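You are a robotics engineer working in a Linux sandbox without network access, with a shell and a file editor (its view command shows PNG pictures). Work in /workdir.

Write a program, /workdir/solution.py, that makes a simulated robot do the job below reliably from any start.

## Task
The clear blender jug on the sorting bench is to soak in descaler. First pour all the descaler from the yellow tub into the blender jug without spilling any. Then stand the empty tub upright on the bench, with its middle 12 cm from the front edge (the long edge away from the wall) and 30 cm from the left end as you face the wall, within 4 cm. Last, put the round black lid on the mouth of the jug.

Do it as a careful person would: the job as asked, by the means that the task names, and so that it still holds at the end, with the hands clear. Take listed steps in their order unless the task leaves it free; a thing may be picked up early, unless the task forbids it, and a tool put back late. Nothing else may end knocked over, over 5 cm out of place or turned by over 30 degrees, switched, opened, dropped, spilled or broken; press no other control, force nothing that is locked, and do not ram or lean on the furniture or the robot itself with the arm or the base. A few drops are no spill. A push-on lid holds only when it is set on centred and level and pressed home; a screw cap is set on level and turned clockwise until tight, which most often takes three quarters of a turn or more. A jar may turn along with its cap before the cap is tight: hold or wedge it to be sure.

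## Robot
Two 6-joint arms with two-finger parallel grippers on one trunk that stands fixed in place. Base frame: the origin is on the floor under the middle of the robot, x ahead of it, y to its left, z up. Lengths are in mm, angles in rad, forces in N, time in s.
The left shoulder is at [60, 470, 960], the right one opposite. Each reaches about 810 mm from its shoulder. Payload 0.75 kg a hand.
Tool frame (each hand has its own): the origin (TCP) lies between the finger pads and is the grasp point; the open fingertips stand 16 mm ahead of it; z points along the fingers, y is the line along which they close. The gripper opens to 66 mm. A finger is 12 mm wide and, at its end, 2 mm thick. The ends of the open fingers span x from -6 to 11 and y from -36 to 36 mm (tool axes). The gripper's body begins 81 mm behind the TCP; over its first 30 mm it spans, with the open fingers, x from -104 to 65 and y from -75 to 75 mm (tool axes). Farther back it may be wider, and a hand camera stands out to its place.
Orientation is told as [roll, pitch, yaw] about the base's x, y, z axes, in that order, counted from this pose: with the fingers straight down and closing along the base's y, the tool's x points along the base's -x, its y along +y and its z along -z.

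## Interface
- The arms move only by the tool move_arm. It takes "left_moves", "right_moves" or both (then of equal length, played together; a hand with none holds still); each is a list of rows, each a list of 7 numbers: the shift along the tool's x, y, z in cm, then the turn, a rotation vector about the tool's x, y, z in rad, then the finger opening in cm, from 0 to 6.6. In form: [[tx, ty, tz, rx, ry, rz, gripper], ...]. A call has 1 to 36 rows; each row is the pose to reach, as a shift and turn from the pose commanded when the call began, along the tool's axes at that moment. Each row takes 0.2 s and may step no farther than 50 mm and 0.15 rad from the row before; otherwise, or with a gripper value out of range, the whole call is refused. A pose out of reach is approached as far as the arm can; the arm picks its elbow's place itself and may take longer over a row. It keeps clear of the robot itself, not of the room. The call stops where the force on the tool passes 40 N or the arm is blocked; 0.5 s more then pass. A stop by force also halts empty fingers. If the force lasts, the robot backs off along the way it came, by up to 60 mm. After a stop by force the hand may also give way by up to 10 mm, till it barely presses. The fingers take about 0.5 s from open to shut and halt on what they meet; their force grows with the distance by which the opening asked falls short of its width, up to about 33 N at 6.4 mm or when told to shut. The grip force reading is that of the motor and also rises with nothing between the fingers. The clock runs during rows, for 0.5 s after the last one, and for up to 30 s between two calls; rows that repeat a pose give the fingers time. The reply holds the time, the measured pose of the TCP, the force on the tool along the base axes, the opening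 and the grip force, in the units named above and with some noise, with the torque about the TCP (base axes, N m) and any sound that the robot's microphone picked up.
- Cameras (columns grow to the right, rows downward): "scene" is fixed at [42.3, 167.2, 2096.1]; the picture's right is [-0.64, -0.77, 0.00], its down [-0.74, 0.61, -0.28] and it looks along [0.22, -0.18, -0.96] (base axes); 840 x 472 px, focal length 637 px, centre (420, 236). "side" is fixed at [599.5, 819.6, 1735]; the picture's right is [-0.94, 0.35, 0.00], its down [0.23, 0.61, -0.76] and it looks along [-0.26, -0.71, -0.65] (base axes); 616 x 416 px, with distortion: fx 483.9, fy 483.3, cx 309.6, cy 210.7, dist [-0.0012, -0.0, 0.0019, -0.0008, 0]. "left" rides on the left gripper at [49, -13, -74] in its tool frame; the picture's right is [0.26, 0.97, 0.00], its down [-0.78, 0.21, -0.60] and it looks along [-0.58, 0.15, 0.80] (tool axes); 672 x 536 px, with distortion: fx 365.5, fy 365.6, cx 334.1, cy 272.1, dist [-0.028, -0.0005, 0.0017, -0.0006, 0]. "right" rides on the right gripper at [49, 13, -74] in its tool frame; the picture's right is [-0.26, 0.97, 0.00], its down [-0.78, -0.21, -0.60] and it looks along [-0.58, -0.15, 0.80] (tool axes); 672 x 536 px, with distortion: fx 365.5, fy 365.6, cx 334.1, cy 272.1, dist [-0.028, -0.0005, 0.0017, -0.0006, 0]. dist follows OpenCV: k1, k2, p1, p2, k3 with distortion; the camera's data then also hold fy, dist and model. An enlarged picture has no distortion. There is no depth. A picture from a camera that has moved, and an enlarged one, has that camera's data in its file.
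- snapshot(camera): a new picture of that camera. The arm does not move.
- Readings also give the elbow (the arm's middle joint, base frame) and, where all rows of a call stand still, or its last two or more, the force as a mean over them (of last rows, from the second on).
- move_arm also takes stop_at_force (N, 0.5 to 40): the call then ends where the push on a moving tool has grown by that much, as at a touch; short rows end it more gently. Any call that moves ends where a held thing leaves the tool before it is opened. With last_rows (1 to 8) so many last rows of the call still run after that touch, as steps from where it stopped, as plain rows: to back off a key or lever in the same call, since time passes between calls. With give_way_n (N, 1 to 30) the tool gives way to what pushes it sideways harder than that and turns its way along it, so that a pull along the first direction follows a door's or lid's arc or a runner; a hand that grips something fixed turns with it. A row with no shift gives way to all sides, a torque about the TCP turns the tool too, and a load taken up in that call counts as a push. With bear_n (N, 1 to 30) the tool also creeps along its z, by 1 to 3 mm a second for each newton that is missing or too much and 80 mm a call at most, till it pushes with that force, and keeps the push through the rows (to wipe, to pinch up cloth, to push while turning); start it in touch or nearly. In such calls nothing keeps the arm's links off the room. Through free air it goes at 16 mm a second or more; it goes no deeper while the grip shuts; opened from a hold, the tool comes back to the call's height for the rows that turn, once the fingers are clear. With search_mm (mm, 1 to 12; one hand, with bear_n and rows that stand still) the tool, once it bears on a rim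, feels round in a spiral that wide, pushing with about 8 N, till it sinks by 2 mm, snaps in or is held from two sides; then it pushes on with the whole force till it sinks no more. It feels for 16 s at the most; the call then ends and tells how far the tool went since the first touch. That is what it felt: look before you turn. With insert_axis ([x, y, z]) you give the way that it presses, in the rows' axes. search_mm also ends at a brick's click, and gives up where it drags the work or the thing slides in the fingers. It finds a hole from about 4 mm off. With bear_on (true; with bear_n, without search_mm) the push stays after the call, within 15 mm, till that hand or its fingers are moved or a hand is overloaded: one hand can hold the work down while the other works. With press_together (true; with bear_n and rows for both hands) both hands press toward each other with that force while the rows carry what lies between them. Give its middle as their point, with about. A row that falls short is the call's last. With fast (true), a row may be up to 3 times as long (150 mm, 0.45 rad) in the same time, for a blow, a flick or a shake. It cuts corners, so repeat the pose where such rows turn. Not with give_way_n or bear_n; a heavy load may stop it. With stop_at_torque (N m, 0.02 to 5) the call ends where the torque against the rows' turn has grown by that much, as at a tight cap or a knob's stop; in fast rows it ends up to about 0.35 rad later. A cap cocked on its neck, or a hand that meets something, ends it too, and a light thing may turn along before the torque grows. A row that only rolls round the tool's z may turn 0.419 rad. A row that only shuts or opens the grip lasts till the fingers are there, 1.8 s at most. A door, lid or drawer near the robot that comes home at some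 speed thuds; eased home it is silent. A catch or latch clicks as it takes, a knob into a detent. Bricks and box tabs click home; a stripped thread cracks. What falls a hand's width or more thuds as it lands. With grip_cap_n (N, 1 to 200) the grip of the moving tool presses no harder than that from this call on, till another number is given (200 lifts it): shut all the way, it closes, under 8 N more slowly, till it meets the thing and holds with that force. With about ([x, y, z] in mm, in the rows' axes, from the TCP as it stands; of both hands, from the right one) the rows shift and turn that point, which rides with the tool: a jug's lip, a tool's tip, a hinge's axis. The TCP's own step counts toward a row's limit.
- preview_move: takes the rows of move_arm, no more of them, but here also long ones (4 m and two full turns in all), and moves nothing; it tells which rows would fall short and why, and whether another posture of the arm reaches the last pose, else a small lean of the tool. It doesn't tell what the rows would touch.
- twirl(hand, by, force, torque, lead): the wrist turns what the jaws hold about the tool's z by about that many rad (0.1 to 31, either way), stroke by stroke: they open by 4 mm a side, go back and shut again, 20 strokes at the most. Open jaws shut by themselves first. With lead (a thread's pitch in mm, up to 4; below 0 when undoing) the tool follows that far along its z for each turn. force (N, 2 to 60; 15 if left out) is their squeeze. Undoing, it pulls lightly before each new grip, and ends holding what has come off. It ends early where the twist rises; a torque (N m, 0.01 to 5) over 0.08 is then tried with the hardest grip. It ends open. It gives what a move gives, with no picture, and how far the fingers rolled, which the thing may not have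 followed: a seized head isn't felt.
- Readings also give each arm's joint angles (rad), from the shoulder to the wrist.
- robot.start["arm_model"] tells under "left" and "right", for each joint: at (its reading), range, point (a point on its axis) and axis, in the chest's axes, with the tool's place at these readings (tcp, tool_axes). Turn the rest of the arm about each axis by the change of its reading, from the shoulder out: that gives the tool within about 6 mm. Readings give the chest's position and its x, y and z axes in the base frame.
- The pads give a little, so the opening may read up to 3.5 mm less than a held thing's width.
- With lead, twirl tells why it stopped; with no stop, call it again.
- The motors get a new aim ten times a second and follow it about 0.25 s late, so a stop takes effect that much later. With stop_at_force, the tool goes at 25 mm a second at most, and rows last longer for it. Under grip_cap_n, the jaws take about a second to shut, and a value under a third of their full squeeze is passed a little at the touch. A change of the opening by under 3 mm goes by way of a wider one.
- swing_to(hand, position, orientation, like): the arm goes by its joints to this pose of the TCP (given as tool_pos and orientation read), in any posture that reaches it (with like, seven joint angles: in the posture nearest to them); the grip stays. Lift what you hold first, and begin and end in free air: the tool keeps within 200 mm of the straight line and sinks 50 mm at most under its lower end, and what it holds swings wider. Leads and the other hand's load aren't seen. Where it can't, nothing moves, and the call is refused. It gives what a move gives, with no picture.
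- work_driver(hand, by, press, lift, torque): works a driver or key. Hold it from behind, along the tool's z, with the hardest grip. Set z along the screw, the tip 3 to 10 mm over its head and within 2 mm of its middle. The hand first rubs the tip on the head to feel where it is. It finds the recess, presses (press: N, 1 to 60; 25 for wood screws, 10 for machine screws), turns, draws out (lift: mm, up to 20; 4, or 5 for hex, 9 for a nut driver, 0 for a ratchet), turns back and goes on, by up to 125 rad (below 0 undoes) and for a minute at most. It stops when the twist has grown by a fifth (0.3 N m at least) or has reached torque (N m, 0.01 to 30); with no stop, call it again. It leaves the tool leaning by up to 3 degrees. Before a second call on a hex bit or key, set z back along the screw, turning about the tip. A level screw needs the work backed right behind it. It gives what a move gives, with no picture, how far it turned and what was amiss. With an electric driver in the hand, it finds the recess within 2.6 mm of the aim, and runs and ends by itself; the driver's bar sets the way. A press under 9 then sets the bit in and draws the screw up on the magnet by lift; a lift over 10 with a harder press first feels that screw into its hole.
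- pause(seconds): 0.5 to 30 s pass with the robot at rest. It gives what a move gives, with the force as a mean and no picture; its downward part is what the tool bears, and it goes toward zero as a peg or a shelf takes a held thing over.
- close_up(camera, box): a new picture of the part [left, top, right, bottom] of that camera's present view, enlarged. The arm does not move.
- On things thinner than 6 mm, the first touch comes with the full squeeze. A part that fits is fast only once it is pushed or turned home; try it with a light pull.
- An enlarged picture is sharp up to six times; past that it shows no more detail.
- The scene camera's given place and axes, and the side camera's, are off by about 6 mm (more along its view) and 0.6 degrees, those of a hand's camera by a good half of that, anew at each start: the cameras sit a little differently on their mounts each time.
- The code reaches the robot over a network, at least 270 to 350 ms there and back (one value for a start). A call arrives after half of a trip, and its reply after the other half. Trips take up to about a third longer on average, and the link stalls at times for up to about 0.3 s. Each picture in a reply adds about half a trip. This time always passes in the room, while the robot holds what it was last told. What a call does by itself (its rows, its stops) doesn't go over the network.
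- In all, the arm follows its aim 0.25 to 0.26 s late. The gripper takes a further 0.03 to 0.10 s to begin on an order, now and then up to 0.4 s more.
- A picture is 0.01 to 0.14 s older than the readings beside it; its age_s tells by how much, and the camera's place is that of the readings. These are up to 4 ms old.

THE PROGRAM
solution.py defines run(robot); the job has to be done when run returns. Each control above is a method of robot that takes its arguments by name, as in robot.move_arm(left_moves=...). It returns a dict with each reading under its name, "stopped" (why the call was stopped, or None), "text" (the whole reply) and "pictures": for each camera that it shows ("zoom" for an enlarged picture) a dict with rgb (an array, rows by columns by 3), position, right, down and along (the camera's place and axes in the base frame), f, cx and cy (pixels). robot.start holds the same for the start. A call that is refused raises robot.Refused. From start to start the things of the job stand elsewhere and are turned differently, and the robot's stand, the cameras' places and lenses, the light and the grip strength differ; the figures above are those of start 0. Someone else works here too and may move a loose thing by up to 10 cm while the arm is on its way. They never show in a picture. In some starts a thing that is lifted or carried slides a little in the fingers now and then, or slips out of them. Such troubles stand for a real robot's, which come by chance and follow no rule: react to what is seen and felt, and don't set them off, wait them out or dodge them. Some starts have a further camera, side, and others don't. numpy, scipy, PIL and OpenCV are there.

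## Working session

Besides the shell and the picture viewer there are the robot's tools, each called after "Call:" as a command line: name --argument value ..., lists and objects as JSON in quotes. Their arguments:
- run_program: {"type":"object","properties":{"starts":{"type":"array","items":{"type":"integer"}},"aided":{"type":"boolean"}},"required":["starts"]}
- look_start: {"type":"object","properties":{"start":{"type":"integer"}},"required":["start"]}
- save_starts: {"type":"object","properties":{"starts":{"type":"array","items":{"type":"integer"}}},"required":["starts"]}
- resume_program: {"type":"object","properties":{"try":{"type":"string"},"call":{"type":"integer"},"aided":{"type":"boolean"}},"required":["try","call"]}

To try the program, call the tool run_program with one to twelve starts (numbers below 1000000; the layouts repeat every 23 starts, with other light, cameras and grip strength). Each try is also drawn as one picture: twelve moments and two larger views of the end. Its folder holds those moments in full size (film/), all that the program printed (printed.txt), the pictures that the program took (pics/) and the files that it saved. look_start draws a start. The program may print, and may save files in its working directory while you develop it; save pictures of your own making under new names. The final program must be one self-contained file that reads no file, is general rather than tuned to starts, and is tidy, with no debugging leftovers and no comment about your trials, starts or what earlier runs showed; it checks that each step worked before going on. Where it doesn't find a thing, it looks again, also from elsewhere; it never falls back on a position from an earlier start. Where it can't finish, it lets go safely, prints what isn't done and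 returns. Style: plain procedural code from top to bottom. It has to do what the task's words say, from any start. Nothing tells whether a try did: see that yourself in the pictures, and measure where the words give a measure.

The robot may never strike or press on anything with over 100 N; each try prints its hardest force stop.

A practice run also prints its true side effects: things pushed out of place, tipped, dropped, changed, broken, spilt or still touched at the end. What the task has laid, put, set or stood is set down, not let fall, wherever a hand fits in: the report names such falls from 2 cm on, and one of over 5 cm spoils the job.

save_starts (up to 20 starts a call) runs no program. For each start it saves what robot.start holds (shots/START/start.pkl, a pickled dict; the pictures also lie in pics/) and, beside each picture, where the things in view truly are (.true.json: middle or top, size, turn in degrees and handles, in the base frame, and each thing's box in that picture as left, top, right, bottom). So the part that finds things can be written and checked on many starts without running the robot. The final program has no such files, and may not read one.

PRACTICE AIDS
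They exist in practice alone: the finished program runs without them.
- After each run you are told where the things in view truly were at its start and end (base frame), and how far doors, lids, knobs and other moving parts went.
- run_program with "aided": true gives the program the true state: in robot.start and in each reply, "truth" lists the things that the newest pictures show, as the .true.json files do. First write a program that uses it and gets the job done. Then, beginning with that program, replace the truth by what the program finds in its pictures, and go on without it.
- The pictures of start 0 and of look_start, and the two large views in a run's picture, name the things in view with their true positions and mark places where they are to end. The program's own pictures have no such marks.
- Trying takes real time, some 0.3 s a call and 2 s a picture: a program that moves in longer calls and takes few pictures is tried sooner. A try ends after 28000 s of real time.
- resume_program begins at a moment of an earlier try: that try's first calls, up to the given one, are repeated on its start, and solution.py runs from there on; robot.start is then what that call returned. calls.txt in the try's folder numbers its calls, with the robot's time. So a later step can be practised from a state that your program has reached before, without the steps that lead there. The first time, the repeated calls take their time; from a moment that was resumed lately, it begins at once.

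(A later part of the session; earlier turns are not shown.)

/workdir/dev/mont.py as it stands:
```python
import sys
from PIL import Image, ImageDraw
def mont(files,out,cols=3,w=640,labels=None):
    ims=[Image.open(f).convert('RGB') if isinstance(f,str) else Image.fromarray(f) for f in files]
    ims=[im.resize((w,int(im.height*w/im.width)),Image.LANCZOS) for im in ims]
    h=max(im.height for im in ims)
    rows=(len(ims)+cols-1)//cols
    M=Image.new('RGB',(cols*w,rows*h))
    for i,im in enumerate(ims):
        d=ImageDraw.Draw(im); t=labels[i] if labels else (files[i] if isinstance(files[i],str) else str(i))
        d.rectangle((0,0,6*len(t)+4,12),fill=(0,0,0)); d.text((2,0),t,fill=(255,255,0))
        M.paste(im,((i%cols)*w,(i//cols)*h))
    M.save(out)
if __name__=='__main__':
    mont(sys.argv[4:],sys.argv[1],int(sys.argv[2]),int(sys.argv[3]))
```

```bash
cd /workdir; sed -n '/ fit #51 /,/#65 /p' runs/013_start6/log.txt | cut -c1-170; ls runs/013_start6/film runs/013_start6/pics | head -40; python3 dev/mont.py out/m1.png 3 560 runs/013_start6/fit052_tub.jpg runs/013_start6/fit054_tub.jpg runs/013_start6/fit056_tub.jpg runs/013_start6/fit135_tub.jpg runs/013_start6/fit151_tub.jpg runs/013_start6/fit165_tub.jpg runs/013_start6/fit223_lid.jpg $(ls runs/013_start1/fit*lid.jpg | sed -n '3,4p')
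```

```text
 fit #51 tub scene q 0.78 n 275 d [ 0.  -0.1  0. ] [ 0.   0.  -0.1] at [358.2 -78.6 900. ] tilt 0.0 TRUE [360. -83. 900.] yaw 160.0 tilt 0
 fit #52 tub hand q 0.98 n 154 d [-3.  -6.8 -4.9] [-0.6  0.3 -0.1] at [355.2 -85.3 895.1] tilt 0.7 TRUE [360. -83. 900.] yaw 160.0 tilt 0
   #53 right n7 t136.0 [ 298.1 -113.7  958.4] miss [-1.4  2.2  1.6] 0.5 F [-0.2  4.3  5.4] w 39.6 0.1 
 fit #54 tub hand q 0.78 n 149 d [ 0.8  0.7 -0.1] [ 0.   0.2 -0.1] at [355.9 -84.7 895. ] tilt 0.8 TRUE [360. -83. 900.] yaw 160.0 tilt 0
   #55 right n5 t138.5 [ 321.7 -122.2  940.8] miss [0.1 1.1 3.7] 1.0 F [-1.   4.2  8.1] w 39.6 0.1 
 fit #56 tub hand q 0.62 n 32 d [0.2 0.1 0.9] [ 0.2 -0.1  0. ] at [356.1 -84.6 895.9] tilt 0.6 TRUE [360. -83. 900.] yaw 160.0 tilt 0
   #57 right n5 t141.0 [ 333.6 -121.2  938.6] miss [-1.5  7.2 13.3] 3.2 F [-4.1  9.9 21.4] w 39.3 0.0 
   #58 right n3 t142.4 [ 334.  -121.4  938.5] miss [-1.1  7.  13.2] 3.2 F [-8.7  8.2 31.8] w 39.6 0.1 
   #59 right n3 t144.0 [ 334.1 -121.7  938.9] miss [-1.   6.7 13.6] 3.2 F [-1.5 -4.6  0. ] w 39.6 0.1 stopped in row 3 (right hand): the force on the tool passed its limi
PRINT Trouble: the right arm stopped: stopped in row 3 (right hand): the force on the tool passed its limit at 44 N (the readings are from after the stop); the commanded 
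== clear_away #59
   #60 right n3 t145.4 [ 333.9 -123.2  939.7] miss [-0.2 -1.5 -7.2] 1.0 F [ 0.6 -5.1 -5.6] w 39.6 0.1 
   #61 right n3 t146.8 [ 333.6 -122.7  943.4] miss [-0.5 -1.  -3.5] 0.9 F [-0.1  0.  -8. ] w 39.6 0.1 
   #62 right n13 t150.3 [ 262.5  -97.8 1007.8] miss [ 1.1  0.3 -0.3] 0.5 F [ 1.7 -2.4 -8.8] w 39.6 0.1 
== go_home #62
   #63 right n22 t155.8 [ 300.9 -476.2 1151.4] miss [ 0.4 -6.2 -6.7] 2.5 F [ 1.8  1.4 -7.5] w 39.6 0.1 
   #64 right n3 t157.2 [ 300.1 -470.6 1157.7] miss [-0.4 -0.6 -0.4] 0.8 F [  0.4  -0.3 -10.1] w 39.6 0.0 
== pour_descaler #64
== go_home #64
 fit #66 tub scene q 0.76 n 323 d [-3.2  0.2 -0. ] [0.  0.  0.3] at [367.1 -77.2 900. ] tilt 0.0 TRUE [369. -82. 900.] yaw 160.0 tilt 0
 fit #67 cone scene q 1.00 n 71 d [-3.2 -2.6  0. ] [ 0. -0.  0.] at [373.1  63.1 963. ] tilt 0.0 TRUE [376.   58.1 963. ] yaw 178.0 tilt 0
 fit #67 rim scene q 0.96 n 116 d [2.2 0.1 0. ] [-0. -0. -0.] at [375.3  63.1 963. ] tilt 0.0 TRUE [376.   58.1 963. ] yaw 178.0 tilt 0
 fit #68 lid scene q 0.93 n 229 d [4.3 1.  0. ] [-0. -0.  0.] at [680.6 -89.3 879.5] tilt 0.0 TRUE [681. -94. 879.] yaw -27.0 tilt 0
survey bench [ 522.3 -164.3  860. ] yaw 0 
survey scale [ 396.3 -338.3  860. ] yaw 0 
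survey tub [367.1 -77.2 860. ] yaw 160 TRUE [369. -82. 900.] yaw 160.0 tilt 0
survey jug [375.3  63.1 860. ] yaw 174 TRUE [376.   58.1 963. ] yaw 178.0 tilt 0
survey lid [680.6 -89.3 860. ] yaw 0 TRUE [681. -94. 879.] yaw -27.0 tilt 0
choose tub 78 (0.95, 'right', array([ 0. , 48.6, 65. ]), 'lean 60', 'dn', array([ 420.7,  -27. , 1101.5]))
== pick_up #68
   #69 right n22 t177.2 [282.  -98.7 994.6] miss [ 2.5 -1.2  4.1] 1.6 F [-0.3  4.1  5.6] w 39.6 0.0 
   #70 right n3 t178.6 [279.1 -98.1 990.7] miss [-0.4 -0.6  0.2] 0.4 F [-0.2 -4.6  3.1] w 39.6 0.1 
 fit #71 tub scene q 0.78 n 274 d [ 0. -0.  0.] [ 0.   0.  -0.1] at [367.1 -77.2 900. ] tilt 0.0 TRUE [369. -82. 900.] yaw 160.0 tilt 0
 fit #72 tub hand q 0.97 n 151 d [-3.1 -6.9 -4.8] [-0.6  0.3 -0.1] at [364.  -84.1 895.2] tilt 0.7 TRUE [369. -82. 900.] yaw 160.0 tilt 0
   #73 right n7 t182.4 [ 307.1 -113.2  958. ] miss [-1.6  2.1  1.2] 0.5 F [-0.6  4.3  6.4] w 39.6 0.2 
 fit #74 tub hand q 0.79 n 148 d [ 1.   0.8 -0.2] [-0.   0.2 -0. ] at [365.  -83.3 895. ] tilt 0.8 TRUE [369. -82. 900.] yaw 160.0 tilt 0
   #75 right n5 t184.9 [ 331.5 -121.1  940.6] miss [0.5 1.1 3.5] 0.7 F [-1.3  3.9  9.1] w 39.6 0.0 
 fit #76 tub hand q 0.66 n 32 d [0.3 0.2 0.8] [ 0.4 -0.2  0. ] at [365.3 -83.1 895.9] tilt 0.4 TRUE [369. -82. 900.] yaw 160.0 tilt 0
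   #77 right n4 t187.2 [ 343.5 -120.7  938.9] miss [-1.2  6.6 13.9] 2.7 F [-5.1  8.1 20. ] w 39.3 0.1 
   #78 right n3 t188.7 [ 344.2 -120.6  938.5] miss [-0.5  6.7 13.5] 3.1 F [-7.5 14.6 32.5] w 39.3 0.1 
   #79 right n3 t190.0 [ 344.5 -120.8  938.7] miss [-0.2  6.5 13.7] 3.2 F [-0.6 -5.8 -0.2] w 39.6 0.1 stopped in row 3 (right hand): the force on the tool passed its limi
PRINT Trouble: the right arm stopped: stopped in row 3 (right hand): the force on the tool passed its limit at 41 N (the readings are from after the stop); the commanded 
== clear_away #79
   #80 right n3 t191.4 [ 344.1 -122.3  939.5] miss [-0.4 -1.5 -7.2] 1.0 F [-0.1 -2.5 -6.4] w 39.6 0.1 
   #81 right n3 t192.9 [ 344.1 -120.9  942.8] miss [-0.4 -0.1 -3.9] 0.8 F [ 0.  -2.7 -8.1] w 39.6 0.1 
   #82 right n13 t196.3 [ 272.6  -97.5 1007.7] miss [ 1.  -0.3  0.2] 0.5 F [ 1.4 -2.5 -9.3] w 39.6 0.0 
== go_home #82
   #83 right n22 t202.0 [ 302.7 -476.4 1150.6] miss [ 2.2 -6.4 -7.5] 3.1 F [ 2.1  1.1 -8. ] w 39.6 0.0 
   #84 right n3 t203.4 [ 299.8 -470.4 1157.1] miss [-0.7 -0.4 -1. ] 0.2 F [ 0.2 -0.9 -9. ] w 39.6 0.1 
== pour_descaler #84
== go_home #84
 fit #86 tub scene q 0.76 n 323 d [-3.2  0.1 -0. ] [0.  0.  0.2] at [377.  -76.7 900. ] tilt 0.0 TRUE [379. -81. 900.] yaw 160.0 tilt 0
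 fit #87 cone scene q 1.00 n 71 d [-3.2 -2.6  0. ] [ 0. -0.  0.] at [373.1  63.1 963. ] tilt 0.0 TRUE [376.   58.1 963. ] yaw 178.0 tilt 0
 fit #87 rim scene q 0.98 n 116 d [ 2.2 -0.1  0. ] [-0. -0. -0.] at [375.3  63.  963. ] tilt 0.0 TRUE [376.   58.1 963. ] yaw 178.0 tilt 0
 fit #88 lid scene q 0.94 n 229 d [4.3 1.  0. ] [-0. -0.  0.] at [680.6 -89.3 879.5] tilt 0.0 TRUE [681. -94. 879.] yaw -27.0 tilt 0
survey bench [ 522.3 -164.3  860. ] yaw 0 
survey scale [ 396.3 -338.3  860. ] yaw 0 
survey tub [377.  -76.7 860. ] yaw 160 TRUE [379. -81. 900.] yaw 160.0 tilt 0
survey jug [375.3  63.  860. ] yaw 174 TRUE [376.   58.1 963. ] yaw 178.0 tilt 0
survey lid [680.6 -89.3 860. ] yaw 0 TRUE [681. -94. 879.] yaw -27.0 tilt 0
choose tub 78 (0.85, 'right', array([ 0. , 48.6, 65. ]), 'lean 60', 'dn', array([ 420.7,  -27.1, 1101.5]))
== pick_up #88
   #89 right n26 t224.0 [ 291.  -101.5  993.2] miss [ 1.6 -4.6  2.7] 1.9 F [ -3.4 -14.7  -0.5] w 39.6 0.1 
   #90 right n3 t225.4 [290.1 -96.  990.9] miss [0.7 0.9 0.4] 0.8 F [ -1.5 -11.8   0.5] w 39.6 0.0 
 fit #91 tub scene q 0.79 n 270 d [ 0. -0.  0.] [ 0.  0. -0.] at [377.  -76.7 900. ] tilt 0.0 TRUE [379. -81. 900.] yaw 160.0 tilt 0
 fit #92 tub hand q 0.97 n 152 d [-3.  -7.  -4.8] [-0.6  0.3 -0.1] at [373.9 -83.6 895.2] tilt 0.7 TRUE [379. -81. 900.] yaw 160.0 tilt 0
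   #93 right n7 t229.0 [ 316.2 -110.9  960.1] miss [-2.3  3.8  3.2] 1.0 F [-0.8  3.3  6.3] w 39.6 0.0 
   #94 right n3 t230.4 [ 319.1 -114.4  956.7] miss [ 0.6  0.3 -0.2] 0.3 F [-1.   3.3  4.9] w 39.6 0.0 
 fit #95 tub hand q 0.77 n 145 d [ 1.1  0.7 -0.3] [0.1 0.2 0. ] at [375.  -82.9 894.9] tilt 0.7 TRUE [379. -81. 900.] yaw 160.0 tilt 0
   #96 right n4 t232.8 [ 341.2 -120.9  940.7] miss [0.1 1.  3.8] 0.9 F [-1.2  4.8  8.5] w 39.6 0.2 
 fit #97 tub hand q 0.62 n 32 d [0.1 0.  0.9] [ 0.3 -0.1  0. ] at [375.2 -82.9 895.8] tilt 0.4 TRUE [379. -81. 900.] yaw 160.0 tilt 0
   #98 right n5 t235.2 [ 354.  -120.6  939. ] miss [-0.6  6.4 14. ] 2.6 F [-4.7 10.4 22.1] w 39.3 0.0 
   #99 right n3 t236.6 [ 354.5 -120.6  938.7] miss [-0.1  6.4 13.7] 2.8 F [-6.2  9.2 30.9] w 39.3 0.2 
   #100 right n3 t238.1 [ 354.5 -120.8  939. ] miss [-0.1  6.2 14. ] 2.9 F [-1.2 -5.2 -0.7] w 39.6 0.0 stopped in row 3 (right hand): the force on the tool passed its lim
PRINT Trouble: the right arm stopped: stopped in row 3 (right hand): the force on the tool passed its limit at 42 N (the readings are from after the stop); the commanded 
== clear_away #100
   #101 right n3 t239.5 [ 354.4 -122.1  939.6] miss [-0.1 -1.3 -7.4] 1.0 F [ 0.  -4.9 -5.2] w 39.6 0.1 
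   #102 right n3 t240.9 [ 354.  -121.9  943.9] miss [-0.5 -1.1 -3.1] 0.7 F [ 1.3  5.9 -7. ] w 39.6 0.1 
   #103 right n13 t244.4 [ 283.   -98.6 1008. ] miss [ 1.4 -0.8 -0.5] 0.5 F [ 1.6 -1.3 -8.2] w 39.6 0.1 
== go_home #103
   #104 right n22 t249.9 [ 299.9 -475.5 1152.8] miss [-0.6 -5.5 -5.3] 2.5 F [ 1.6  0.7 -7.5] w 39.6 0.1 
   #105 right n3 t251.4 [ 300.3 -470.4 1157.1] miss [-0.2 -0.4 -1. ] 0.7 F [ 0.2 -1.1 -9.8] w 39.6 0.1 
== pour_descaler #105
== go_home #105
 fit #107 tub scene q 0.76 n 323 d [-3.2  0.  -0. ] [0.  0.  0.4] at [387.2 -76.4 900. ] tilt 0.0 TRUE [389. -81. 900.] yaw 161.0 tilt 0
 fit #108 cone scene q 1.00 n 71 d [-3.2 -2.6  0. ] [ 0. -0.  0.] at [373.1  63.1 963. ] tilt 0.0 TRUE [376.   58.1 963. ] yaw 178.0 tilt 0
 fit #108 rim scene q 0.97 n 116 d [ 2.2 -0.   0. ] [-0. -0. -0.] at [375.3  63.1 963. ] tilt 0.0 TRUE [376.   58.1 963. ] yaw 178.0 tilt 0
 fit #109 lid scene q 0.92 n 229 d [4.3 1.  0. ] [-0. -0.  0.] at [680.6 -89.3 879.5] tilt 0.0 TRUE [681. -94. 879.] yaw -27.0 tilt 0
survey bench [ 522.3 -164.3  860. ] yaw 0 
survey scale [ 396.3 -338.3  860. ] yaw 0 
survey tub [387.2 -76.4 860. ] yaw 160 TRUE [389. -81. 900.] yaw 161.0 tilt 0
survey jug [375.3  63.1 860. ] yaw 174 TRUE [376.   58.1 963. ] yaw 178.0 tilt 0
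survey lid [680.6 -89.3 860. ] yaw 0 TRUE [681. -94. 879.] yaw -27.0 tilt 0
choose tub 78 (0.75, 'right', array([ 0. , 48.6, 65. ]), 'lean 60', 'dn', array([ 420.7,  -27.1, 1101.5]))
== pick_up #109
   #110 right n25 t272.4 [ 302.9 -100.9  991.8] miss [ 3.2 -4.1  1.3] 1.9 F [ -2.6 -16.6  -1.1] w 39.6 0.1 
   #111 right n3 t273.8 [301.3 -96.8 989.3] miss [ 1.6  0.  -1.2] 0.7 F [-1.2 -8.5 -0.9] w 39.6 0.0 
 fit #112 tub scene q 0.79 n 268 d [0. 0. 0.] [ 0.  0. -0.] at [387.3 -76.4 900. ] tilt 0.0 TRUE [389. -81. 900.] yaw 161.0 tilt 0
 fit #113 tub hand q 0.97 n 151 d [-3.5 -7.  -4.9] [-0.9  0.4 -0.1] at [383.7 -83.4 895.1] tilt 0.9 TRUE [389. -81. 900.] yaw 161.0 tilt 0
   #114 right n6 t277.4 [ 327.  -109.2  962.3] miss [-1.5  5.2  5.4] 1.4 F [0.4 3.3 5.1] w 39.6 0.0 
   #115 right n3 t278.8 [ 328.6 -113.9  956.6] miss [ 0.1  0.5 -0.3] 0.1 F [0.2 3.5 5.1] w 39.6 0.1 
 fit #116 tub hand q 0.75 n 144 d [0.7 0.9 0.2] [0.2 0.2 0.4] at [384.4 -82.5 895.2] tilt 0.8 TRUE [389. -81. 900.] yaw 161.0 tilt 0
   #117 right n4 t281.2 [ 350.2 -121.3  941.2] miss [-0.6  0.4  3.8] 0.2 F [-0.2  4.3  8.9] w 39.6 0.1 
 fit #118 tub hand q 0.56 n 32 d [0.3 0.4 0.3] [ 0.1 -0.   0. ] at [384.7 -82.1 895.5] tilt 0.7 TRUE [389. -81. 900.] yaw 161.0 tilt 0
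   #119 right n5 t283.6 [ 363.6 -120.4  939.2] miss [-0.9  5.8 14.1] 2.5 F [-4.6  6.5 20.9] w 39.3 0.0 
   #120 right n3 t285.1 [ 364.  -120.3  939. ] miss [-0.5  5.9 13.9] 2.9 F [-7.7  9.3 32.1] w 39.3 0.1 
   #121 right n3 t286.6 [ 364.3 -120.4  939. ] miss [-0.2  5.8 13.9] 3.0 F [-0.3 -5.  -0.5] w 39.6 0.1 stopped in row 3 (right hand): the force on the tool passed its lim
PRINT Trouble: the right arm stopped: stopped in row 3 (right hand): the force on the tool passed its limit at 41 N (the readings are from after the stop); the commanded 
== clear_away #121
   #122 right n3 t288.1 [ 363.9 -121.8  939.8] miss [-0.4 -1.4 -7.2] 0.9 F [-0.4 -5.7 -6.2] w 39.6 0.7 
   #123 right n3 t289.5 [ 363.9 -121.1  941.9] miss [-0.4 -0.7 -5.1] 0.9 F [-0.7 -1.6 -8.9] w 39.6 0.0 
   #124 right n3 t290.9 [ 364.4 -120.2  947.3] miss [0.1 0.2 0.3] 0.1 F [-1.3 -1.9 -9.1] w 39.6 0.1 
   #125 right n13 t294.3 [ 292.6  -97.3 1012.7] miss [ 0.9 -0.4  0.8] 0.5 F [ 1.1 -2.8 -8.9] w 39.6 0.1 
== go_home #125
   #126 right n22 t299.8 [ 300.  -476.4 1152.5] miss [-0.5 -6.4 -5.6] 2.9 F [ 3.1  0.  -7.3] w 39.6 0.1 
   #127 right n3 t301.2 [ 300.  -469.8 1158.1] miss [-0.5  0.2 -0. ] 0.2 F [ 0.5 -1.2 -7.2] w 39.6 0.0 
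== pour_descaler #127
== go_home #127
 fit #129 tub scene q 0.76 n 323 d [-3.   0.6 -0. ] [0.  0.  0.3] at [396.8 -75.5 900. ] tilt 0.0 TRUE [399. -80. 900.] yaw 160.0 tilt 0
 fit #130 cone scene q 1.00 n 71 d [-3.2 -2.6  0. ] [ 0. -0.  0.] at [373.1  63.  963. ] tilt 0.0 TRUE [376.   58.1 963. ] yaw 178.0 tilt 0
 fit #130 rim scene q 0.96 n 116 d [2.2 0.  0. ] [-0. -0. -0.] at [375.3  63.1 963. ] tilt 0.0 TRUE [376.   58.1 963. ] yaw 178.0 tilt 0
 fit #131 lid scene q 0.93 n 229 d [4.3 1.  0. ] [-0. -0.  0.] at [680.6 -89.3 879.5] tilt 0.0 TRUE [681. -94. 879.] yaw -27.0 tilt 0
survey bench [ 522.3 -164.3  860. ] yaw 0 
survey scale [ 396.3 -338.3  860. ] yaw 0 
survey tub [396.8 -75.5 860. ] yaw 160 TRUE [399. -80. 900.] yaw 160.0 tilt 0
survey jug [375.3  63.1 860. ] yaw 174 TRUE [376.   58.1 963. ] yaw 178.0 tilt 0
survey lid [680.6 -89.3 860. ] yaw 0 TRUE [681. -94. 879.] yaw -27.0 tilt 0
choose tub 78 (0.65, 'right', array([63.6,  0. , 65. ]), 'lean 42', 'dn', array([ 281.1,  105.2, 1104.2]))
== pick_up #131
   #132 right n21 t319.9 [ 320.8 -107.9 1016.4] miss [ 2.8 -1.3  8.5] 2.0 F [2.5 0.7 7.7] w 39.6 0.1 
   #133 right n3 t321.3 [ 317.3 -105.  1007.8] miss [-0.7  1.6 -0.1] 0.3 F [0.7 2.4 6.7] w 39.6 0.2 
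 fit #134 tub scene q 0.87 n 220 d [ 0.  0. -0.] [ 0.   0.  -0.1] at [396.8 -75.4 900. ] tilt 0.0 TRUE [399. -80. 900.] yaw 160.0 tilt 0
 fit #135 tub hand q 0.63 n 186 d [ -5.9 -15.   -2.3] [-2.6 -1.5 -3.9] at [390.9 -90.5 897.7] tilt 3.1 TRUE [399. -80. 900.] yaw 160.0 tilt 0
   #136 right n6 t324.9 [319.1 -91.1 965.9] miss [ 0.2 -0.8 -0.5] 0.4 F [3.8 1.3 7.3] w 39.6 0.1 
 fit #137 tub hand q 0.40 n 173 d [ 1.9  4.4 -0.8] [-0.3  0.6 -0.2] at [392.9 -86.1 896.9] tilt 3.1 TRUE [399. -80. 900.] yaw 160.0 tilt 0
PRINT Trouble: the right camera does not show the tub where it should be.
== clear_away #137
   #138 right n3 t327.1 [317.  -93.4 962.5] miss [ -2.1  -2.3 -11.4] 1.2 F [-5.1 -6.  -6.1] w 39.6 0.1 
   #139 right n3 t328.5 [319.2 -91.  967.7] miss [ 0.1  0.1 -6.2] 1.0 F [-2.7 -1.7 -8.7] w 39.6 0.1 
   #140 right n3 t329.9 [318.2 -89.9 973.3] miss [-0.9  1.2 -0.6] 0.3 F [ 2.3  4.9 -4.5] w 39.6 0.1 
   #141 right n13 t333.4 [ 294.3 -139.7 1057.3] miss [-0.8 -1.6 -0.5] 0.5 F [ -0.4   1.  -10.4] w 39.6 0.0 
== go_home #141
   #142 right n19 t338.4 [ 300.7 -472.5 1155.8] miss [ 0.2 -2.5 -2.3] 1.9 F [-0.9  1.3 -9.6] w 39.6 0.0 
   #143 right n3 t339.8 [ 299.9 -470.9 1158.9] miss [-0.6 -0.9  0.8] 0.3 F [ 0.3 -2.2 -8.4] w 39.6 0.1 
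== pour_descaler #143
== go_home #143
 fit #145 tub scene q 0.76 n 323 d [-3.1  0.5 -0. ] [0.  0.  0.3] at [396.8 -75.5 900. ] tilt 0.0 TRUE [399. -80. 900.] yaw 160.0 tilt 0
 fit #146 cone scene q 1.00 n 71 d [-3.2 -2.6  0. ] [ 0. -0.  0.] at [373.1  63.1 963. ] tilt 0.0 TRUE [376.   58.1 963. ] yaw 178.0 tilt 0
 fit #146 rim scene q 0.98 n 116 d [ 2.2 -0.   0. ] [-0. -0. -0.] at [375.3  63.  963. ] tilt 0.0 TRUE [376.   58.1 963. ] yaw 178.0 tilt 0
 fit #147 lid scene q 0.93 n 229 d [4.3 1.  0. ] [-0. -0.  0.] at [680.6 -89.3 879.5] tilt 0.0 TRUE [681. -94. 879.] yaw -27.0 tilt 0
survey bench [ 522.3 -164.3  860. ] yaw 0 
survey scale [ 396.3 -338.3  860. ] yaw 0 
survey tub [396.8 -75.4 860. ] yaw 160 TRUE [399. -80. 900.] yaw 160.0 tilt 0
survey jug [375.3  63.  860. ] yaw 174 TRUE [376.   58.1 963. ] yaw 178.0 tilt 0
survey lid [680.6 -89.3 860. ] yaw 0 TRUE [681. -94. 879.] yaw -27.0 tilt 0
choose tub 78 (0.65, 'right', array([63.6,  0. , 65. ]), 'lean 42', 'dn', array([ 281.1,  105.2, 1104.2]))
== pick_up #147
   #148 right n21 t359.3 [ 321.5 -108.8 1014.6] miss [ 3.5 -2.3  6.7] 1.7 F [1.9 0.7 7.9] w 39.6 0.2 
< truncated lines 159-164 >
...77.2 896.7] tilt 9.0 TRUE [399. -80. 900.] yaw 160.0 tilt 0
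   #155 right n4 t368.4 [337.7 -63.8 943.2] miss [-0.4 -1.6 -0.2] 0.7 F [ -8.1 -12.    0.5] w 39.6 0.0 
 fit #156 tub hand q 0.62 n 138 d [-0.1 -1.9 -2.4] [ 1.6 -0.1  0.3] at [400.5 -79.  894.2] tilt 7.5 TRUE [399. -80. 900.] yaw 160.0 tilt 0
   #157 right n4 t370.7 [344.4 -52.4 929.9] miss [3.5 4.8 5.4] 1.0 F [1.8 1.6 6.2] w 39.6 0.0 
   #158 right n3 t372.1 [338.9 -55.5 922.3] miss [-2.   1.7 -2.2] 0.3 F [4.1 4.7 5.7] w 39.6 0.0 
 fit #159 tub hand q 0.49 n 132 d [0.5 0.8 1.3] [ 0.2 -0.  -0. ] at [401.1 -78.3 895.5] tilt 7.3 TRUE [399. -80. 900.] yaw 160.0 tilt 0
   #160 right n3 t374.3 [340.6 -56.6 919.3] miss [-1.2 -2.1  0.1] 0.3 F [-2.6 -1.8  4.8] w 39.6 0.2 
   #161 right n4 t376.1 [340.9 -56.8 919.1] miss [ 0.3 -0.2 -0.2] 0.2 F [-6.3 -6.9  0.4] w 2.7 28.5 
 fit #162 tub hand q 0.39 n 83 d [0.3 0.8 0.2] [ 0.2 -0.4 -0.1] at [400.8 -78.3 894.4] tilt 7.2 TRUE [399. -80. 900.] yaw 160.0 tilt 0
   #163 right n6 t378.8 [338.7 -59.8 923.9] miss [ -2.2  -3.  -25.2] 2.9 F [ -2.3  -0.5 -12.8] w 2.7 28.1 
   #164 right n5 t380.6 [340.6 -57.6 948.7] miss [-0.3 -0.8 -0.4] 0.5 F [  0.4   0.3 -12.4] w 2.7 27.8 
 fit #165 tub hand q 0.33 n 83 d [0.3 0.3 0.4] [-0.1 -0.2  0.2] at [ 14.8 -63.6  19.9] tilt 138.3 TRUE [398. -81. 928.] yaw 160.0 tilt 2
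 fit #165 tub hand q 0.36 n 86 d [ 2.3 -0.   3.6] [-0.2 -7.1 -0.2] at [ 16.9 -63.9  23.2] tilt 145.1 TRUE [398. -81. 928.] yaw 160.0 tilt 2
PRINT NO HOLD FIT
check_hold: held tub [401.1 -77.2 923.8] tilt 0.4 TRUE [398. -81. 928.] yaw 160.0 tilt 2 bias [ 0.1 -7.5 -0.2] shift [10.3 -0.3  0. ]
 fit #166 tub scene q 0.99 n 81 d [-3.  -0.2  0.3] [-0.5  0.4 -0.2] at [398.1 -77.4 924. ] tilt 1.0 TRUE [398. -81. 929.] yaw 160.0 tilt 2
align_scene: held tub [401.1 -77.2 923.8] tilt 0.4 TRUE [398. -81. 929.] yaw 160.0 tilt 2 bias [ 0.1 -7.5 -0.2] shift [13.3 -0.1  0. ]
== aim_tub #166
== carry #166
   #167 right n3 t383.6 [341.3 -57.3 954.3] miss [ 0.7  0.3 -0.4] 0.2 F [ -1.    0.3 -14.5] w 2.7 28.0 
   #168 right n21 t391.3 [ 149.5  -46.4 1109.1] miss [-3.4 -3.9  1.9] 1.6 F [ 1.4 -0.4 -8.2] w 2.7 28.4 
   #169 right n21 t396.3 [ 193.6   97.1 1182.7] miss [-2.6 -1.2 13.2] 0.5 F [-12.9 -27.1 -21.8] w 2.7 27.9 
 fit #170 tub hand q 0.39 n 83 d [0.3 0.3 0.5] [-0.1 -0.4  0.2] at [ 14.8 -63.5  20.1] tilt 138.4 TRUE [ 249.  121. 1155.] yaw -161.0 tilt 16
 fit #170 tub hand q 0.36 n 86 d [-0.5  0.2  3.5] [-0.1 -3.5  0.1] at [ 14.  -63.6  23.1] tilt 141.6 TRUE [ 249.  121. 1155.] yaw -161.0 tilt 16
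PRINT NO HOLD FIT
check_hold: held tub [ 249.   124.9 1153.8] tilt 15.1 TRUE [ 249.  121. 1155.] yaw -161.0 tilt 16 bias [ 0.1 -7.5 -0.2] shift [13.3 -0.1  0. ]
 fit #171 tub scene q 0.85 n 181 d [1.5 3.3 2. ] [-2.8 -0.1  0.2] at [ 250.5  128.1 1155.8] tilt 13.0 TRUE [ 249.  121. 1155.] yaw -161.0 tilt 16
align_scene: held tub [ 249.   124.9 1153.8] tilt 15.1 TRUE [ 249.  121. 1155.] yaw -161.0 tilt 16 bias [ 0.1 -7.5 -0.2] shift [11.8 -3.4  0. ]
== jug_has_stayed #171
 fit #172 cone scene q 0.98 n 52 d [-2.1 -0.  -0. ] [ 0. -0.  0.] at [374.7  59.9 963. ] tilt 0.0 TRUE [376.   58.1 963. ] yaw 178.0 tilt 0
 fit #172 rim scene q 0.96 n 96 d [ 2.2 -0.2  0. ] [0. 0. 0.] at [376.9  59.7 963. ] tilt 0.0 TRUE [376.   58.1 963. ] yaw 178.0 tilt 0
   #173 right n9 t401.3 [ 243.7   78.5 1150.3] miss [  5.7   8.7 -19.2] 1.5 F [16.5 28.9  9.1] w 2.7 28.0 
   #174 right n4 t402.9 [ 237.4   68.  1169.3] miss [-0.6 -1.8 -0.2] 0.3 F [17.1 27.6 11.8] w 2.7 28.0 
== tip #174
   #175 right n13 t406.4 [ 254.2   56.7 1188.5] miss [ 0.4 -1.1  1.1] 0.3 F [16.5 21.1  5.8] w 2.7 28.6 
 fit #176 tub hand q 0.33 n 83 d [1.  0.3 0.5] [ 0.  -0.3  0.3] at [ 15.5 -63.5  20.1] tilt 138.3 TRUE [ 305.   84. 1155.] yaw -161.0 tilt 36
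 fit #176 tub hand q 0.28 n 86 d [4.  0.1 1.8] [ 0.1 -2.1  0.1] at [ 18.5 -63.7  21.4] tilt 140.2 TRUE [ 305.   84. 1155.] yaw -161.0 tilt 36
PRINT NO HOLD FIT
check_hold: held tub [ 304.3   89.8 1155.9] tilt 34.9 TRUE [ 305.   84. 1155.] yaw -161.0 tilt 36 bias [ 0.1 -7.5 -0.2] shift [11.8 -3.4  0. ]
 fit #177 tub scene q 0.64 n 207 d [ 1.8 -5.1 -0.1] [-0.5 -1.   0. ] at [ 306.2   84.7 1155.8] tilt 33.8 TRUE [ 305.   84. 1155.] yaw -161.0 tilt 36
align_scene: held tub [ 304.3   89.8 1155.9] tilt 34.9 TRUE [ 305.   84. 1155.] yaw -161.0 tilt 36 bias [ 0.1 -7.5 -0.2] shift [9.9 1.7 0. ]
== jug_has_stayed #177
   #178 right n3 t409.3 [ 252.    58.9 1189.6] miss [ 0.1 -4.   2.2] 0.2 F [ 3.7  2.1 -5.5] w 2.7 28.0 
   #179 right n3 t410.7 [ 249.5   61.2 1192.3] miss [-2.4 -1.7  4.9] 0.7 F [ -4.9  -9.2 -11.1] w 2.7 28.3 
   #180 right n3 t412.1 [ 249.6   61.4 1196.2] miss [-2.3 -1.5  8.8] 0.9 F [-13.2 -16.5 -13.4] w 2.7 28.2 
   #181 right n3 t413.5 [ 250.9   62.6 1193. ] miss [-1.  -0.3  5.6] 0.5 F [-1.4 -3.6  0.3] w 2.7 28.0 
   #182 right n3 t414.9 [ 251.6   63.5 1187.9] miss [-0.3  0.6  0.5] 0.4 F [-0.1  1.1  2.6] w 2.7 27.9 
== tip #182
   #183 right n27 t421.2 [ 273.6   71.6 1171.7] miss [  6.5   7.2 -20.5] 2.0 F [13.2 17.5  0.4] w 2.7 28.2 
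   #184 right n27 t427.4 [ 270.5   61.8 1199. ] miss [-3.  -3.8 13.1] 1.1 F [5.7 6.8 0.8] w 2.4 28.2 
   #185 right n27 t433.7 [ 275.5   35.8 1183.4] miss [-2.7 -3.1  6.6] 1.0 F [ -4.9 -11.2   2.3] w 2.4 28.6 
== tip #186
   #187 right n36 t446.6 [ 237.5   73.4 1169.2] miss [ 1.3 -1.5 -0.3] 0.6 F [-11.9 -22.5 -16.4] w 2.4 28.0 
 fit #188 tub hand q 0.40 n 83 d [0.6 0.3 1. ] [-0.1 -0.8  0.2] at [ 15.1 -63.5  20.5] tilt 138.8 TRUE [ 293.   96. 1142.] yaw -162.0 tilt 16
 fit #188 tub hand q 0.37 n 85 d [0.4 0.2 3.8] [-0.1 -4.2  0.1] at [ 15.  -63.6  23.4] tilt 142.2 TRUE [ 293.   96. 1142.] yaw -162.0 tilt 16
PRINT NO HOLD FIT
check_hold: held tub [ 293.   100.4 1139.9] tilt 15.2 TRUE [ 293.   96. 1142.] yaw -162.0 tilt 16 bias [ 0.1 -7.5 -0.2] shift [9.9 1.7 0. ]
== stand_tub #188
== put_down #188
== carry #188
   #189 right n3 t448.8 [ 237.5   73.5 1175.6] miss [0.  0.1 0.4] 0.1 F [-13.4 -23.2 -18.2] w 2.4 27.8 
   #190 right n23 t457.6 [ 210.3 -109.4 1178.8] miss [ 2.2  3.6 -5.2] 0.8 F [ 7.8 12.8 10.1] w 2.4 27.9 
   #191 right n23 t463.0 [325.2 -84.8 962.9] miss [-3.5 -1.2  8.3] 0.7 F [-6.6 -6.6  1. ] w 2.4 28.1 
 fit #192 tub hand q 0.34 n 82 d [-0.   0.1  0.1] [ 0.  -0.4  0.1] at [ 14.5 -63.7  19.7] tilt 138.4 TRUE [387. -98. 943.] yaw 170.0 tilt 2
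 fit #192 tub hand q 0.42 n 77 d [-0.4 -0.1  3.7] [-0.2 -9.4 -0.2] at [ 14.1 -63.9  23.2] tilt 147.5 TRUE [387. -98. 943.] yaw 170.0 tilt 2
PRINT NO HOLD FIT
check_hold: held tub [388.4 -93.1 938.3] tilt 0.6 TRUE [387. -98. 943.] yaw 170.0 tilt 2 bias [ 0.1 -7.5 -0.2] shift [9.9 1.7 0. ]
   #193 right n4 t465.6 [332.3 -80.7 947. ] miss [3.6 2.9 4.4] 0.8 F [2.3 1.8 5.3] w 2.4 28.0 
   #194 right n3 t467.2 [329.5 -84.3 941.1] miss [ 0.8 -0.7 -1.5] 0.2 F [3.3 3.7 4. ] w 2.4 28.4 
== lower #194
   #195 right n1 t468.2 [329.4 -84.3 940.1] miss [-0.1  0.   1.5] 0.1 F [2.2 2.7 6. ] w 2.4 27.5 
   #196 right n1 t469.3 [329.1 -84.2 937.7] miss [-0.3  0.1  0.1] 0.1 F [2.7 1.3 6.4] w 2.4 27.9 
   #197 right n1 t470.3 [329.6 -84.  935.5] miss [0.5 0.2 0.3] 0.1 F [3.2 3.  5.6] w 2.4 28.1 
   #198 right n1 t471.3 [329.7 -83.5 933.1] miss [0.1 0.5 0.1] 0.1 F [3.3 2.4 6.6] w 2.4 28.2 
   #199 right n1 t472.4 [329.3 -84.1 930.8] miss [-0.4 -0.6  0.2] 0.2 F [2.7 2.2 5.8] w 2.4 28.0 
   #200 right n1 t473.4 [329.1 -84.2 927.4] miss [-0.2 -0.1 -0.9] 0.0 F [3.  2.5 5.8] w 2.4 27.8 
   #201 right n1 t474.4 [329.  -83.8 925.3] miss [-0.1  0.4  0.4] 0.2 F [2.9 2.3 5.1] w 2.4 27.8 
   #202 right n1 t475.4 [328.6 -84.1 922.5] miss [-0.4 -0.3 -0.3] 0.1 F [1.3 1.5 5.8] w 2.4 28.3 
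   #203 right n1 t476.5 [329.7 -83.6 920.5] miss [1.1 0.5 0.5] 0.2 F [3.  1.8 6. ] w 2.4 27.8 
   #204 right n1 t477.5 [329.8 -83.4 919.7] miss [0.1 0.2 1.7] 0.2 F [3.2 1.9 7.7] w 2.4 28.5 
   #205 right n1 t478.6 [330.2 -82.5 919.2] miss [0.4 0.9 2. ] 0.2 F [ 2.7  0.2 10.1] w 2.4 28.3 
lowered True: held tub [393.5 -91.2 895.1] tilt 0.6 TRUE [391. -96. 900.] yaw 170.0 tilt 0 bias [ 0.1 -7.5 -0.2] shift [9.9 1.7 0. ]
== let_go #206
   #207 right n4 t481.8 [330.2 -82.4 919.1] miss [ 0.   0.1 -0.1] 0.2 F [ 0.7  0.7 -0.4] w 40.5 0.0 
   #208 right n3 t483.2 [328.5 -84.5 917.2] miss [-1.7 -2.1 -9.9] 0.9 F [-4.1 -3.8 -1.1] w 40.5 0.1 
   #209 right n3 t484.6 [327.6 -84.7 919. ] miss [-2.6 -2.3 -8.1] 1.6 F [-2.1 -2.5 -5.1] w 40.5 0.0 
   #210 right n3 t486.1 [329.4 -83.4 920.9] miss [-0.8 -1.  -6.2] 1.0 F [ 0.2 -1.  -8.2] w 40.5 0.0 
   #211 right n3 t487.7 [331.3 -81.8 929. ] miss [1.1 0.6 1.9] 0.3 F [ 3.8  3.6 -5.9] w 40.5 0.2 
   #212 right n13 t491.1 [ 321.2 -128.5 1017.2] miss [-1.4  0.1  0.3] 0.7 F [-1.   0.2 -9.7] w 40.5 0.0 
== go_home #212
   #213 right n21 t496.6 [ 301.3 -472.4 1157.1] miss [ 0.8 -2.4 -1. ] 2.0 F [ 2.2  1.2 -7.2] w 40.5 0.0 
   #214 right n3 t498.1 [ 299.  -471.5 1158.5] miss [-1.5 -1.5  0.4] 0.2 F [ -2.1  -1.9 -10.8] w 40.5 0.0 
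 fit #216 tub scene q 0.87 n 278 d [-3.3  1.4 -0. ] [ 0.   0.  -2.5] at [389.1 -90.1 900. ] tilt 0.0 TRUE [391. -97. 900.] yaw 170.0 tilt 0
survey bench [ 521.9 -162.3  860. ] yaw 0 
survey scale [ 395.9 -336.3  860. ] yaw 0 
survey tub [389.1 -90.1 860. ] yaw 170 TRUE [391. -97. 900.] yaw 170.0 tilt 0
survey jug [375.   64.8 860. ] yaw 174 TRUE [376.   58.1 963. ] yaw 178.0 tilt 0
survey lid [680.3 -87.3 860. ] yaw 0 TRUE [681. -94. 879.] yaw -27.0 tilt 0
== cover_jug #216
== go_home #216
 fit #218 cone scene q 0.96 n 71 d [-2.6 -6.2  0. ] [ 0. -0.  0.] at [373.3  65.4 963. ] tilt 0.0 TRUE [376.   58.1 963. ] yaw 178.0 tilt 0
 fit #218 rim scene q 1.00 n 116 d [ 1.6 -0.5  0. ] [-0. -0. -0.] at [374.9  64.9 963. ] tilt 0.0 TRUE [376.   58.1 963. ] yaw 178.0 tilt 0
 fit #219 lid scene q 0.93 n 229 d [4.3 1.1 0. ] [-0. -0.  0.] at [680.2 -87.3 879.5] tilt 0.0 TRUE [681. -94. 879.] yaw -27.0 tilt 0
survey bench [ 521.9 -162.3  860. ] yaw 0 
survey scale [ 395.9 -336.3  860. ] yaw 0 
survey tub [389.1 -90.1 860. ] yaw 170 TRUE [391. -97. 900.] yaw 170.0 tilt 0
survey jug [374.9  64.9 860. ] yaw 174 TRUE [376.   58.1 963. ] yaw 178.0 tilt 0
survey lid [680.3 -87.3 860. ] yaw 0 TRUE [681. -94. 879.] yaw -27.0 tilt 0
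choose lid 32 (0.76, 'right', array([-6.8, -0. , 47.2]), 'lean 55', 'dn', array([ 374.9,   64.9, 1083. ]))
== pick_up #219
   #220 right n32 t512.4 [ 605.1 -104.   983.3] miss [ 1.  -3.3  5.2] 1.3 F [-17.6 -14.   -0.2] w 66.0 0.1 
   #221 right n3 t513.9 [606.  -99.1 982.1] miss [1.9 1.6 4. ] 0.6 F [1.1 2.6 4.6] w 66.0 0.1 
 fit #222 lid scene q 0.97 n 106 d [ 0.1 -0.   0. ] [-0. -0.  0.] at [680.4 -87.3 879.5] tilt 0.0 TRUE [681. -94. 879.] yaw -27.0 tilt 0
 fit #223 lid hand q 0.32 n 168 d [ 12.1 -17.8   0.1] [-1.4  4.4  0. ] at [ 692.3 -105.1  879.6] tilt 4.6 TRUE [681. -94. 879.] yaw -27.0 tilt 0
PRINT Trouble: the right camera does not show the lid where it should be.
== clear_away #223
== go_home #223
   #224 right n30 t523.3 [ 304.5 -473.3 1148.2] miss [ 4.  -3.3 -9.9] 0.9 F [  0.4   1.8 -10.3] w 66.0 0.0 
   #225 right n3 t524.8 [ 300.3 -471.1 1158.3] miss [-0.2 -1.1  0.2] 0.5 F [ 0.8 -1.8 -8.4] w 66.0 0.1 
== cover_jug #225
== go_home #225
 fit #227 cone scene q 0.93 n 71 d [-2.6 -6.2  0. ] [ 0. -0.  0.] at [373.3  65.5 963. ] tilt 0.0 TRUE [376.   58.1 963. ] yaw 178.0 tilt 0
 fit #227 rim scene q 0.97 n 116 d [ 1.7 -0.6  0. ] [-0. -0. -0.] at [375.   64.9 963. ] tilt 0.0 TRUE [376.   58.1 963. ] yaw 178.0 tilt 0
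 fit #228 lid scene q 0.93 n 229 d [4.3 1.  0. ] [-0. -0.  0.] at [680.2 -87.3 879.5] tilt 0.0 TRUE [681. -94. 879.] yaw -27.0 tilt 0
survey bench [ 521.9 -162.3  860. ] yaw 0 
survey scale [ 395.9 -336.3  860. ] yaw 0 
survey tub [389.1 -90.1 860. ] yaw 170 TRUE [391. -97. 900.] yaw 170.0 tilt 0
survey jug [375.   64.9 860. ] yaw 174 TRUE [376.   58.1 963. ] yaw 178.0 tilt 0
survey lid [680.2 -87.3 860. ] yaw 0 TRUE [681. -94. 879.] yaw -27.0 tilt 0
choose lid 32 (0.76, 'right', array([-6.8, -0. , 47.2]), 'lean 55', 'dn', array([ 375. ,   64.9, 1083. ]))
== pick_up #228
   #229 right n32 t537.4 [604.  -97.6 994.3] miss [-0.1  3.1 16.2] 1.7 F [0.8 4.4 5.4] w 66.0 0.1 
   #230 right n3 t538.8 [ 604.9 -101.3  978.1] miss [ 0.8 -0.6  0. ] 0.5 F [2.  4.7 5.4] w 66.0 0.0 
 fit #231 lid scene q 0.99 n 109 d [0.2 0.  0. ] [-0. -0.  0.] at [680.4 -87.3 879.5] tilt 0.0 TRUE [681. -94. 879.] yaw -27.0 tilt 0
 fit #232 lid hand q 0.31 n 172 d [  9.1 -16.1  -0. ] [-2.4  3.9  0. ] at [ 689.3 -103.4  879.5] tilt 4.6 TRUE [681. -94. 879.] yaw -27.0 tilt 0
PRINT Trouble: the right camera does not show the lid where it should be.
== clear_away #232
== go_home #232
   #233 right n30 t548.0 [ 302.9 -472.2 1147.9] miss [  2.4  -2.2 -10.2] 1.4 F [-0.7  0.2 -9.5] w 66.0 0.1 
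   #234 right n3 t549.4 [ 300.7 -469.8 1158.1] miss [ 0.2  0.2 -0. ] 0.5 F [ -0.2  -1.5 -10.4] w 66.0 0.0 
== cover_jug #234
== go_home #234
 fit #236 cone scene q 0.96 n 71 d [-2.6 -6.3  0. ] [ 0. -0.  0.] at [373.3  65.4 963. ] tilt 0.0 TRUE [376.   58.1 963. ] yaw 178.0 tilt 0
 fit #236 rim scene q 0.97 n 116 d [ 1.6 -0.4  0. ] [-0. -0. -0.] at [374.9  65.  963. ] tilt 0.0 TRUE [376.   58.1 963. ] yaw 178.0 tilt 0
 fit #237 lid scene q 0.94 n 229 d [4.3 1.  0. ] [-0. -0.  0.] at [680.2 -87.3 879.5] tilt 0.0 TRUE [681. -94. 879.] yaw -27.0 tilt 0
survey bench [ 521.9 -162.3  860. ] yaw 0 
survey scale [ 395.9 -336.3  860. ] yaw 0 
survey tub [389.1 -90.1 860. ] yaw 170 TRUE [391. -97. 900.] yaw 170.0 tilt 0
survey jug [374.9  65.  860. ] yaw 174 TRUE [376.   58.1 963. ] yaw 178.0 tilt 0
survey lid [680.2 -87.3 860. ] yaw 0 TRUE [681. -94. 879.] yaw -27.0 tilt 0
choose lid 32 (0.76, 'right', array([-6.8, -0. , 47.2]), 'lean 55', 'dn', array([ 374.9,   65. , 1083. ]))
== pick_up #237
   #238 right n32 t561.8 [ 606.2 -100.   992.7] miss [ 2.1  0.7 14.6] 1.7 F [2.6 4.6 7. ] w 66.0 0.1 
   #239 right n3 t563.2 [ 604.1 -101.   977.7] miss [-0.  -0.3 -0.4] 0.3 F [3.2 3.9 5.6] w 66.0 0.1 
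 fit #240 lid scene q 0.99 n 114 d [0.2 0.  0. ] [-0. -0.  0.] at [680.4 -87.3 879.5] tilt 0.0 TRUE [681. -94. 879.] yaw -27.0 tilt 0
 fit #241 lid hand q 0.30 n 172 d [  7.6 -16.    0.7] [-1.6  3.8  0. ] at [ 687.8 -103.3  880.2] tilt 4.1 TRUE [681. -94. 879.] yaw -27.0 tilt 0
PRINT Trouble: the right camera does not show the lid where it should be.
== clear_away #241
== go_home #241
   #242 right n30 t572.6 [ 303.7 -471.8 1150.1] miss [ 3.2 -1.8 -8. ] 1.4 F [ 0.3  1.  -9.6] w 66.0 0.0 
   #243 right n3 t574.0 [ 300.  -469.8 1159. ] miss [-0.5  0.2  0.9] 0.3 F [ 1.5 -1.7 -8. ] w 66.0 0.0 
PRINT Not done: put the lid on the jug.
PRINT Not done: leave the tub on its spot.
runs/013_start6/film:
00_0s.png
01_43s.png
02_78s.png
03_95s.png
04_139s.png
05_177s.png
06_224s.png
07_272s.png
08_338s.png
09_401s.png
10_498s.png
11_574s.png

runs/013_start6/pics:
000_left.json
000_left.png
000_right.json
000_right.png
000_scene.json
000_scene.png
000_side.json
000_side.png
001_scene.json
001_scene.png
002_zoom.json
002_zoom.png
003_zoom.json
003_zoom.png
005_zoom.json
005_zoom.png
009_right.json
009_right.png
011_right.json
011_right.png
014_right.json
014_right.png
016_right.json
016_right.png
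020_right.json
```

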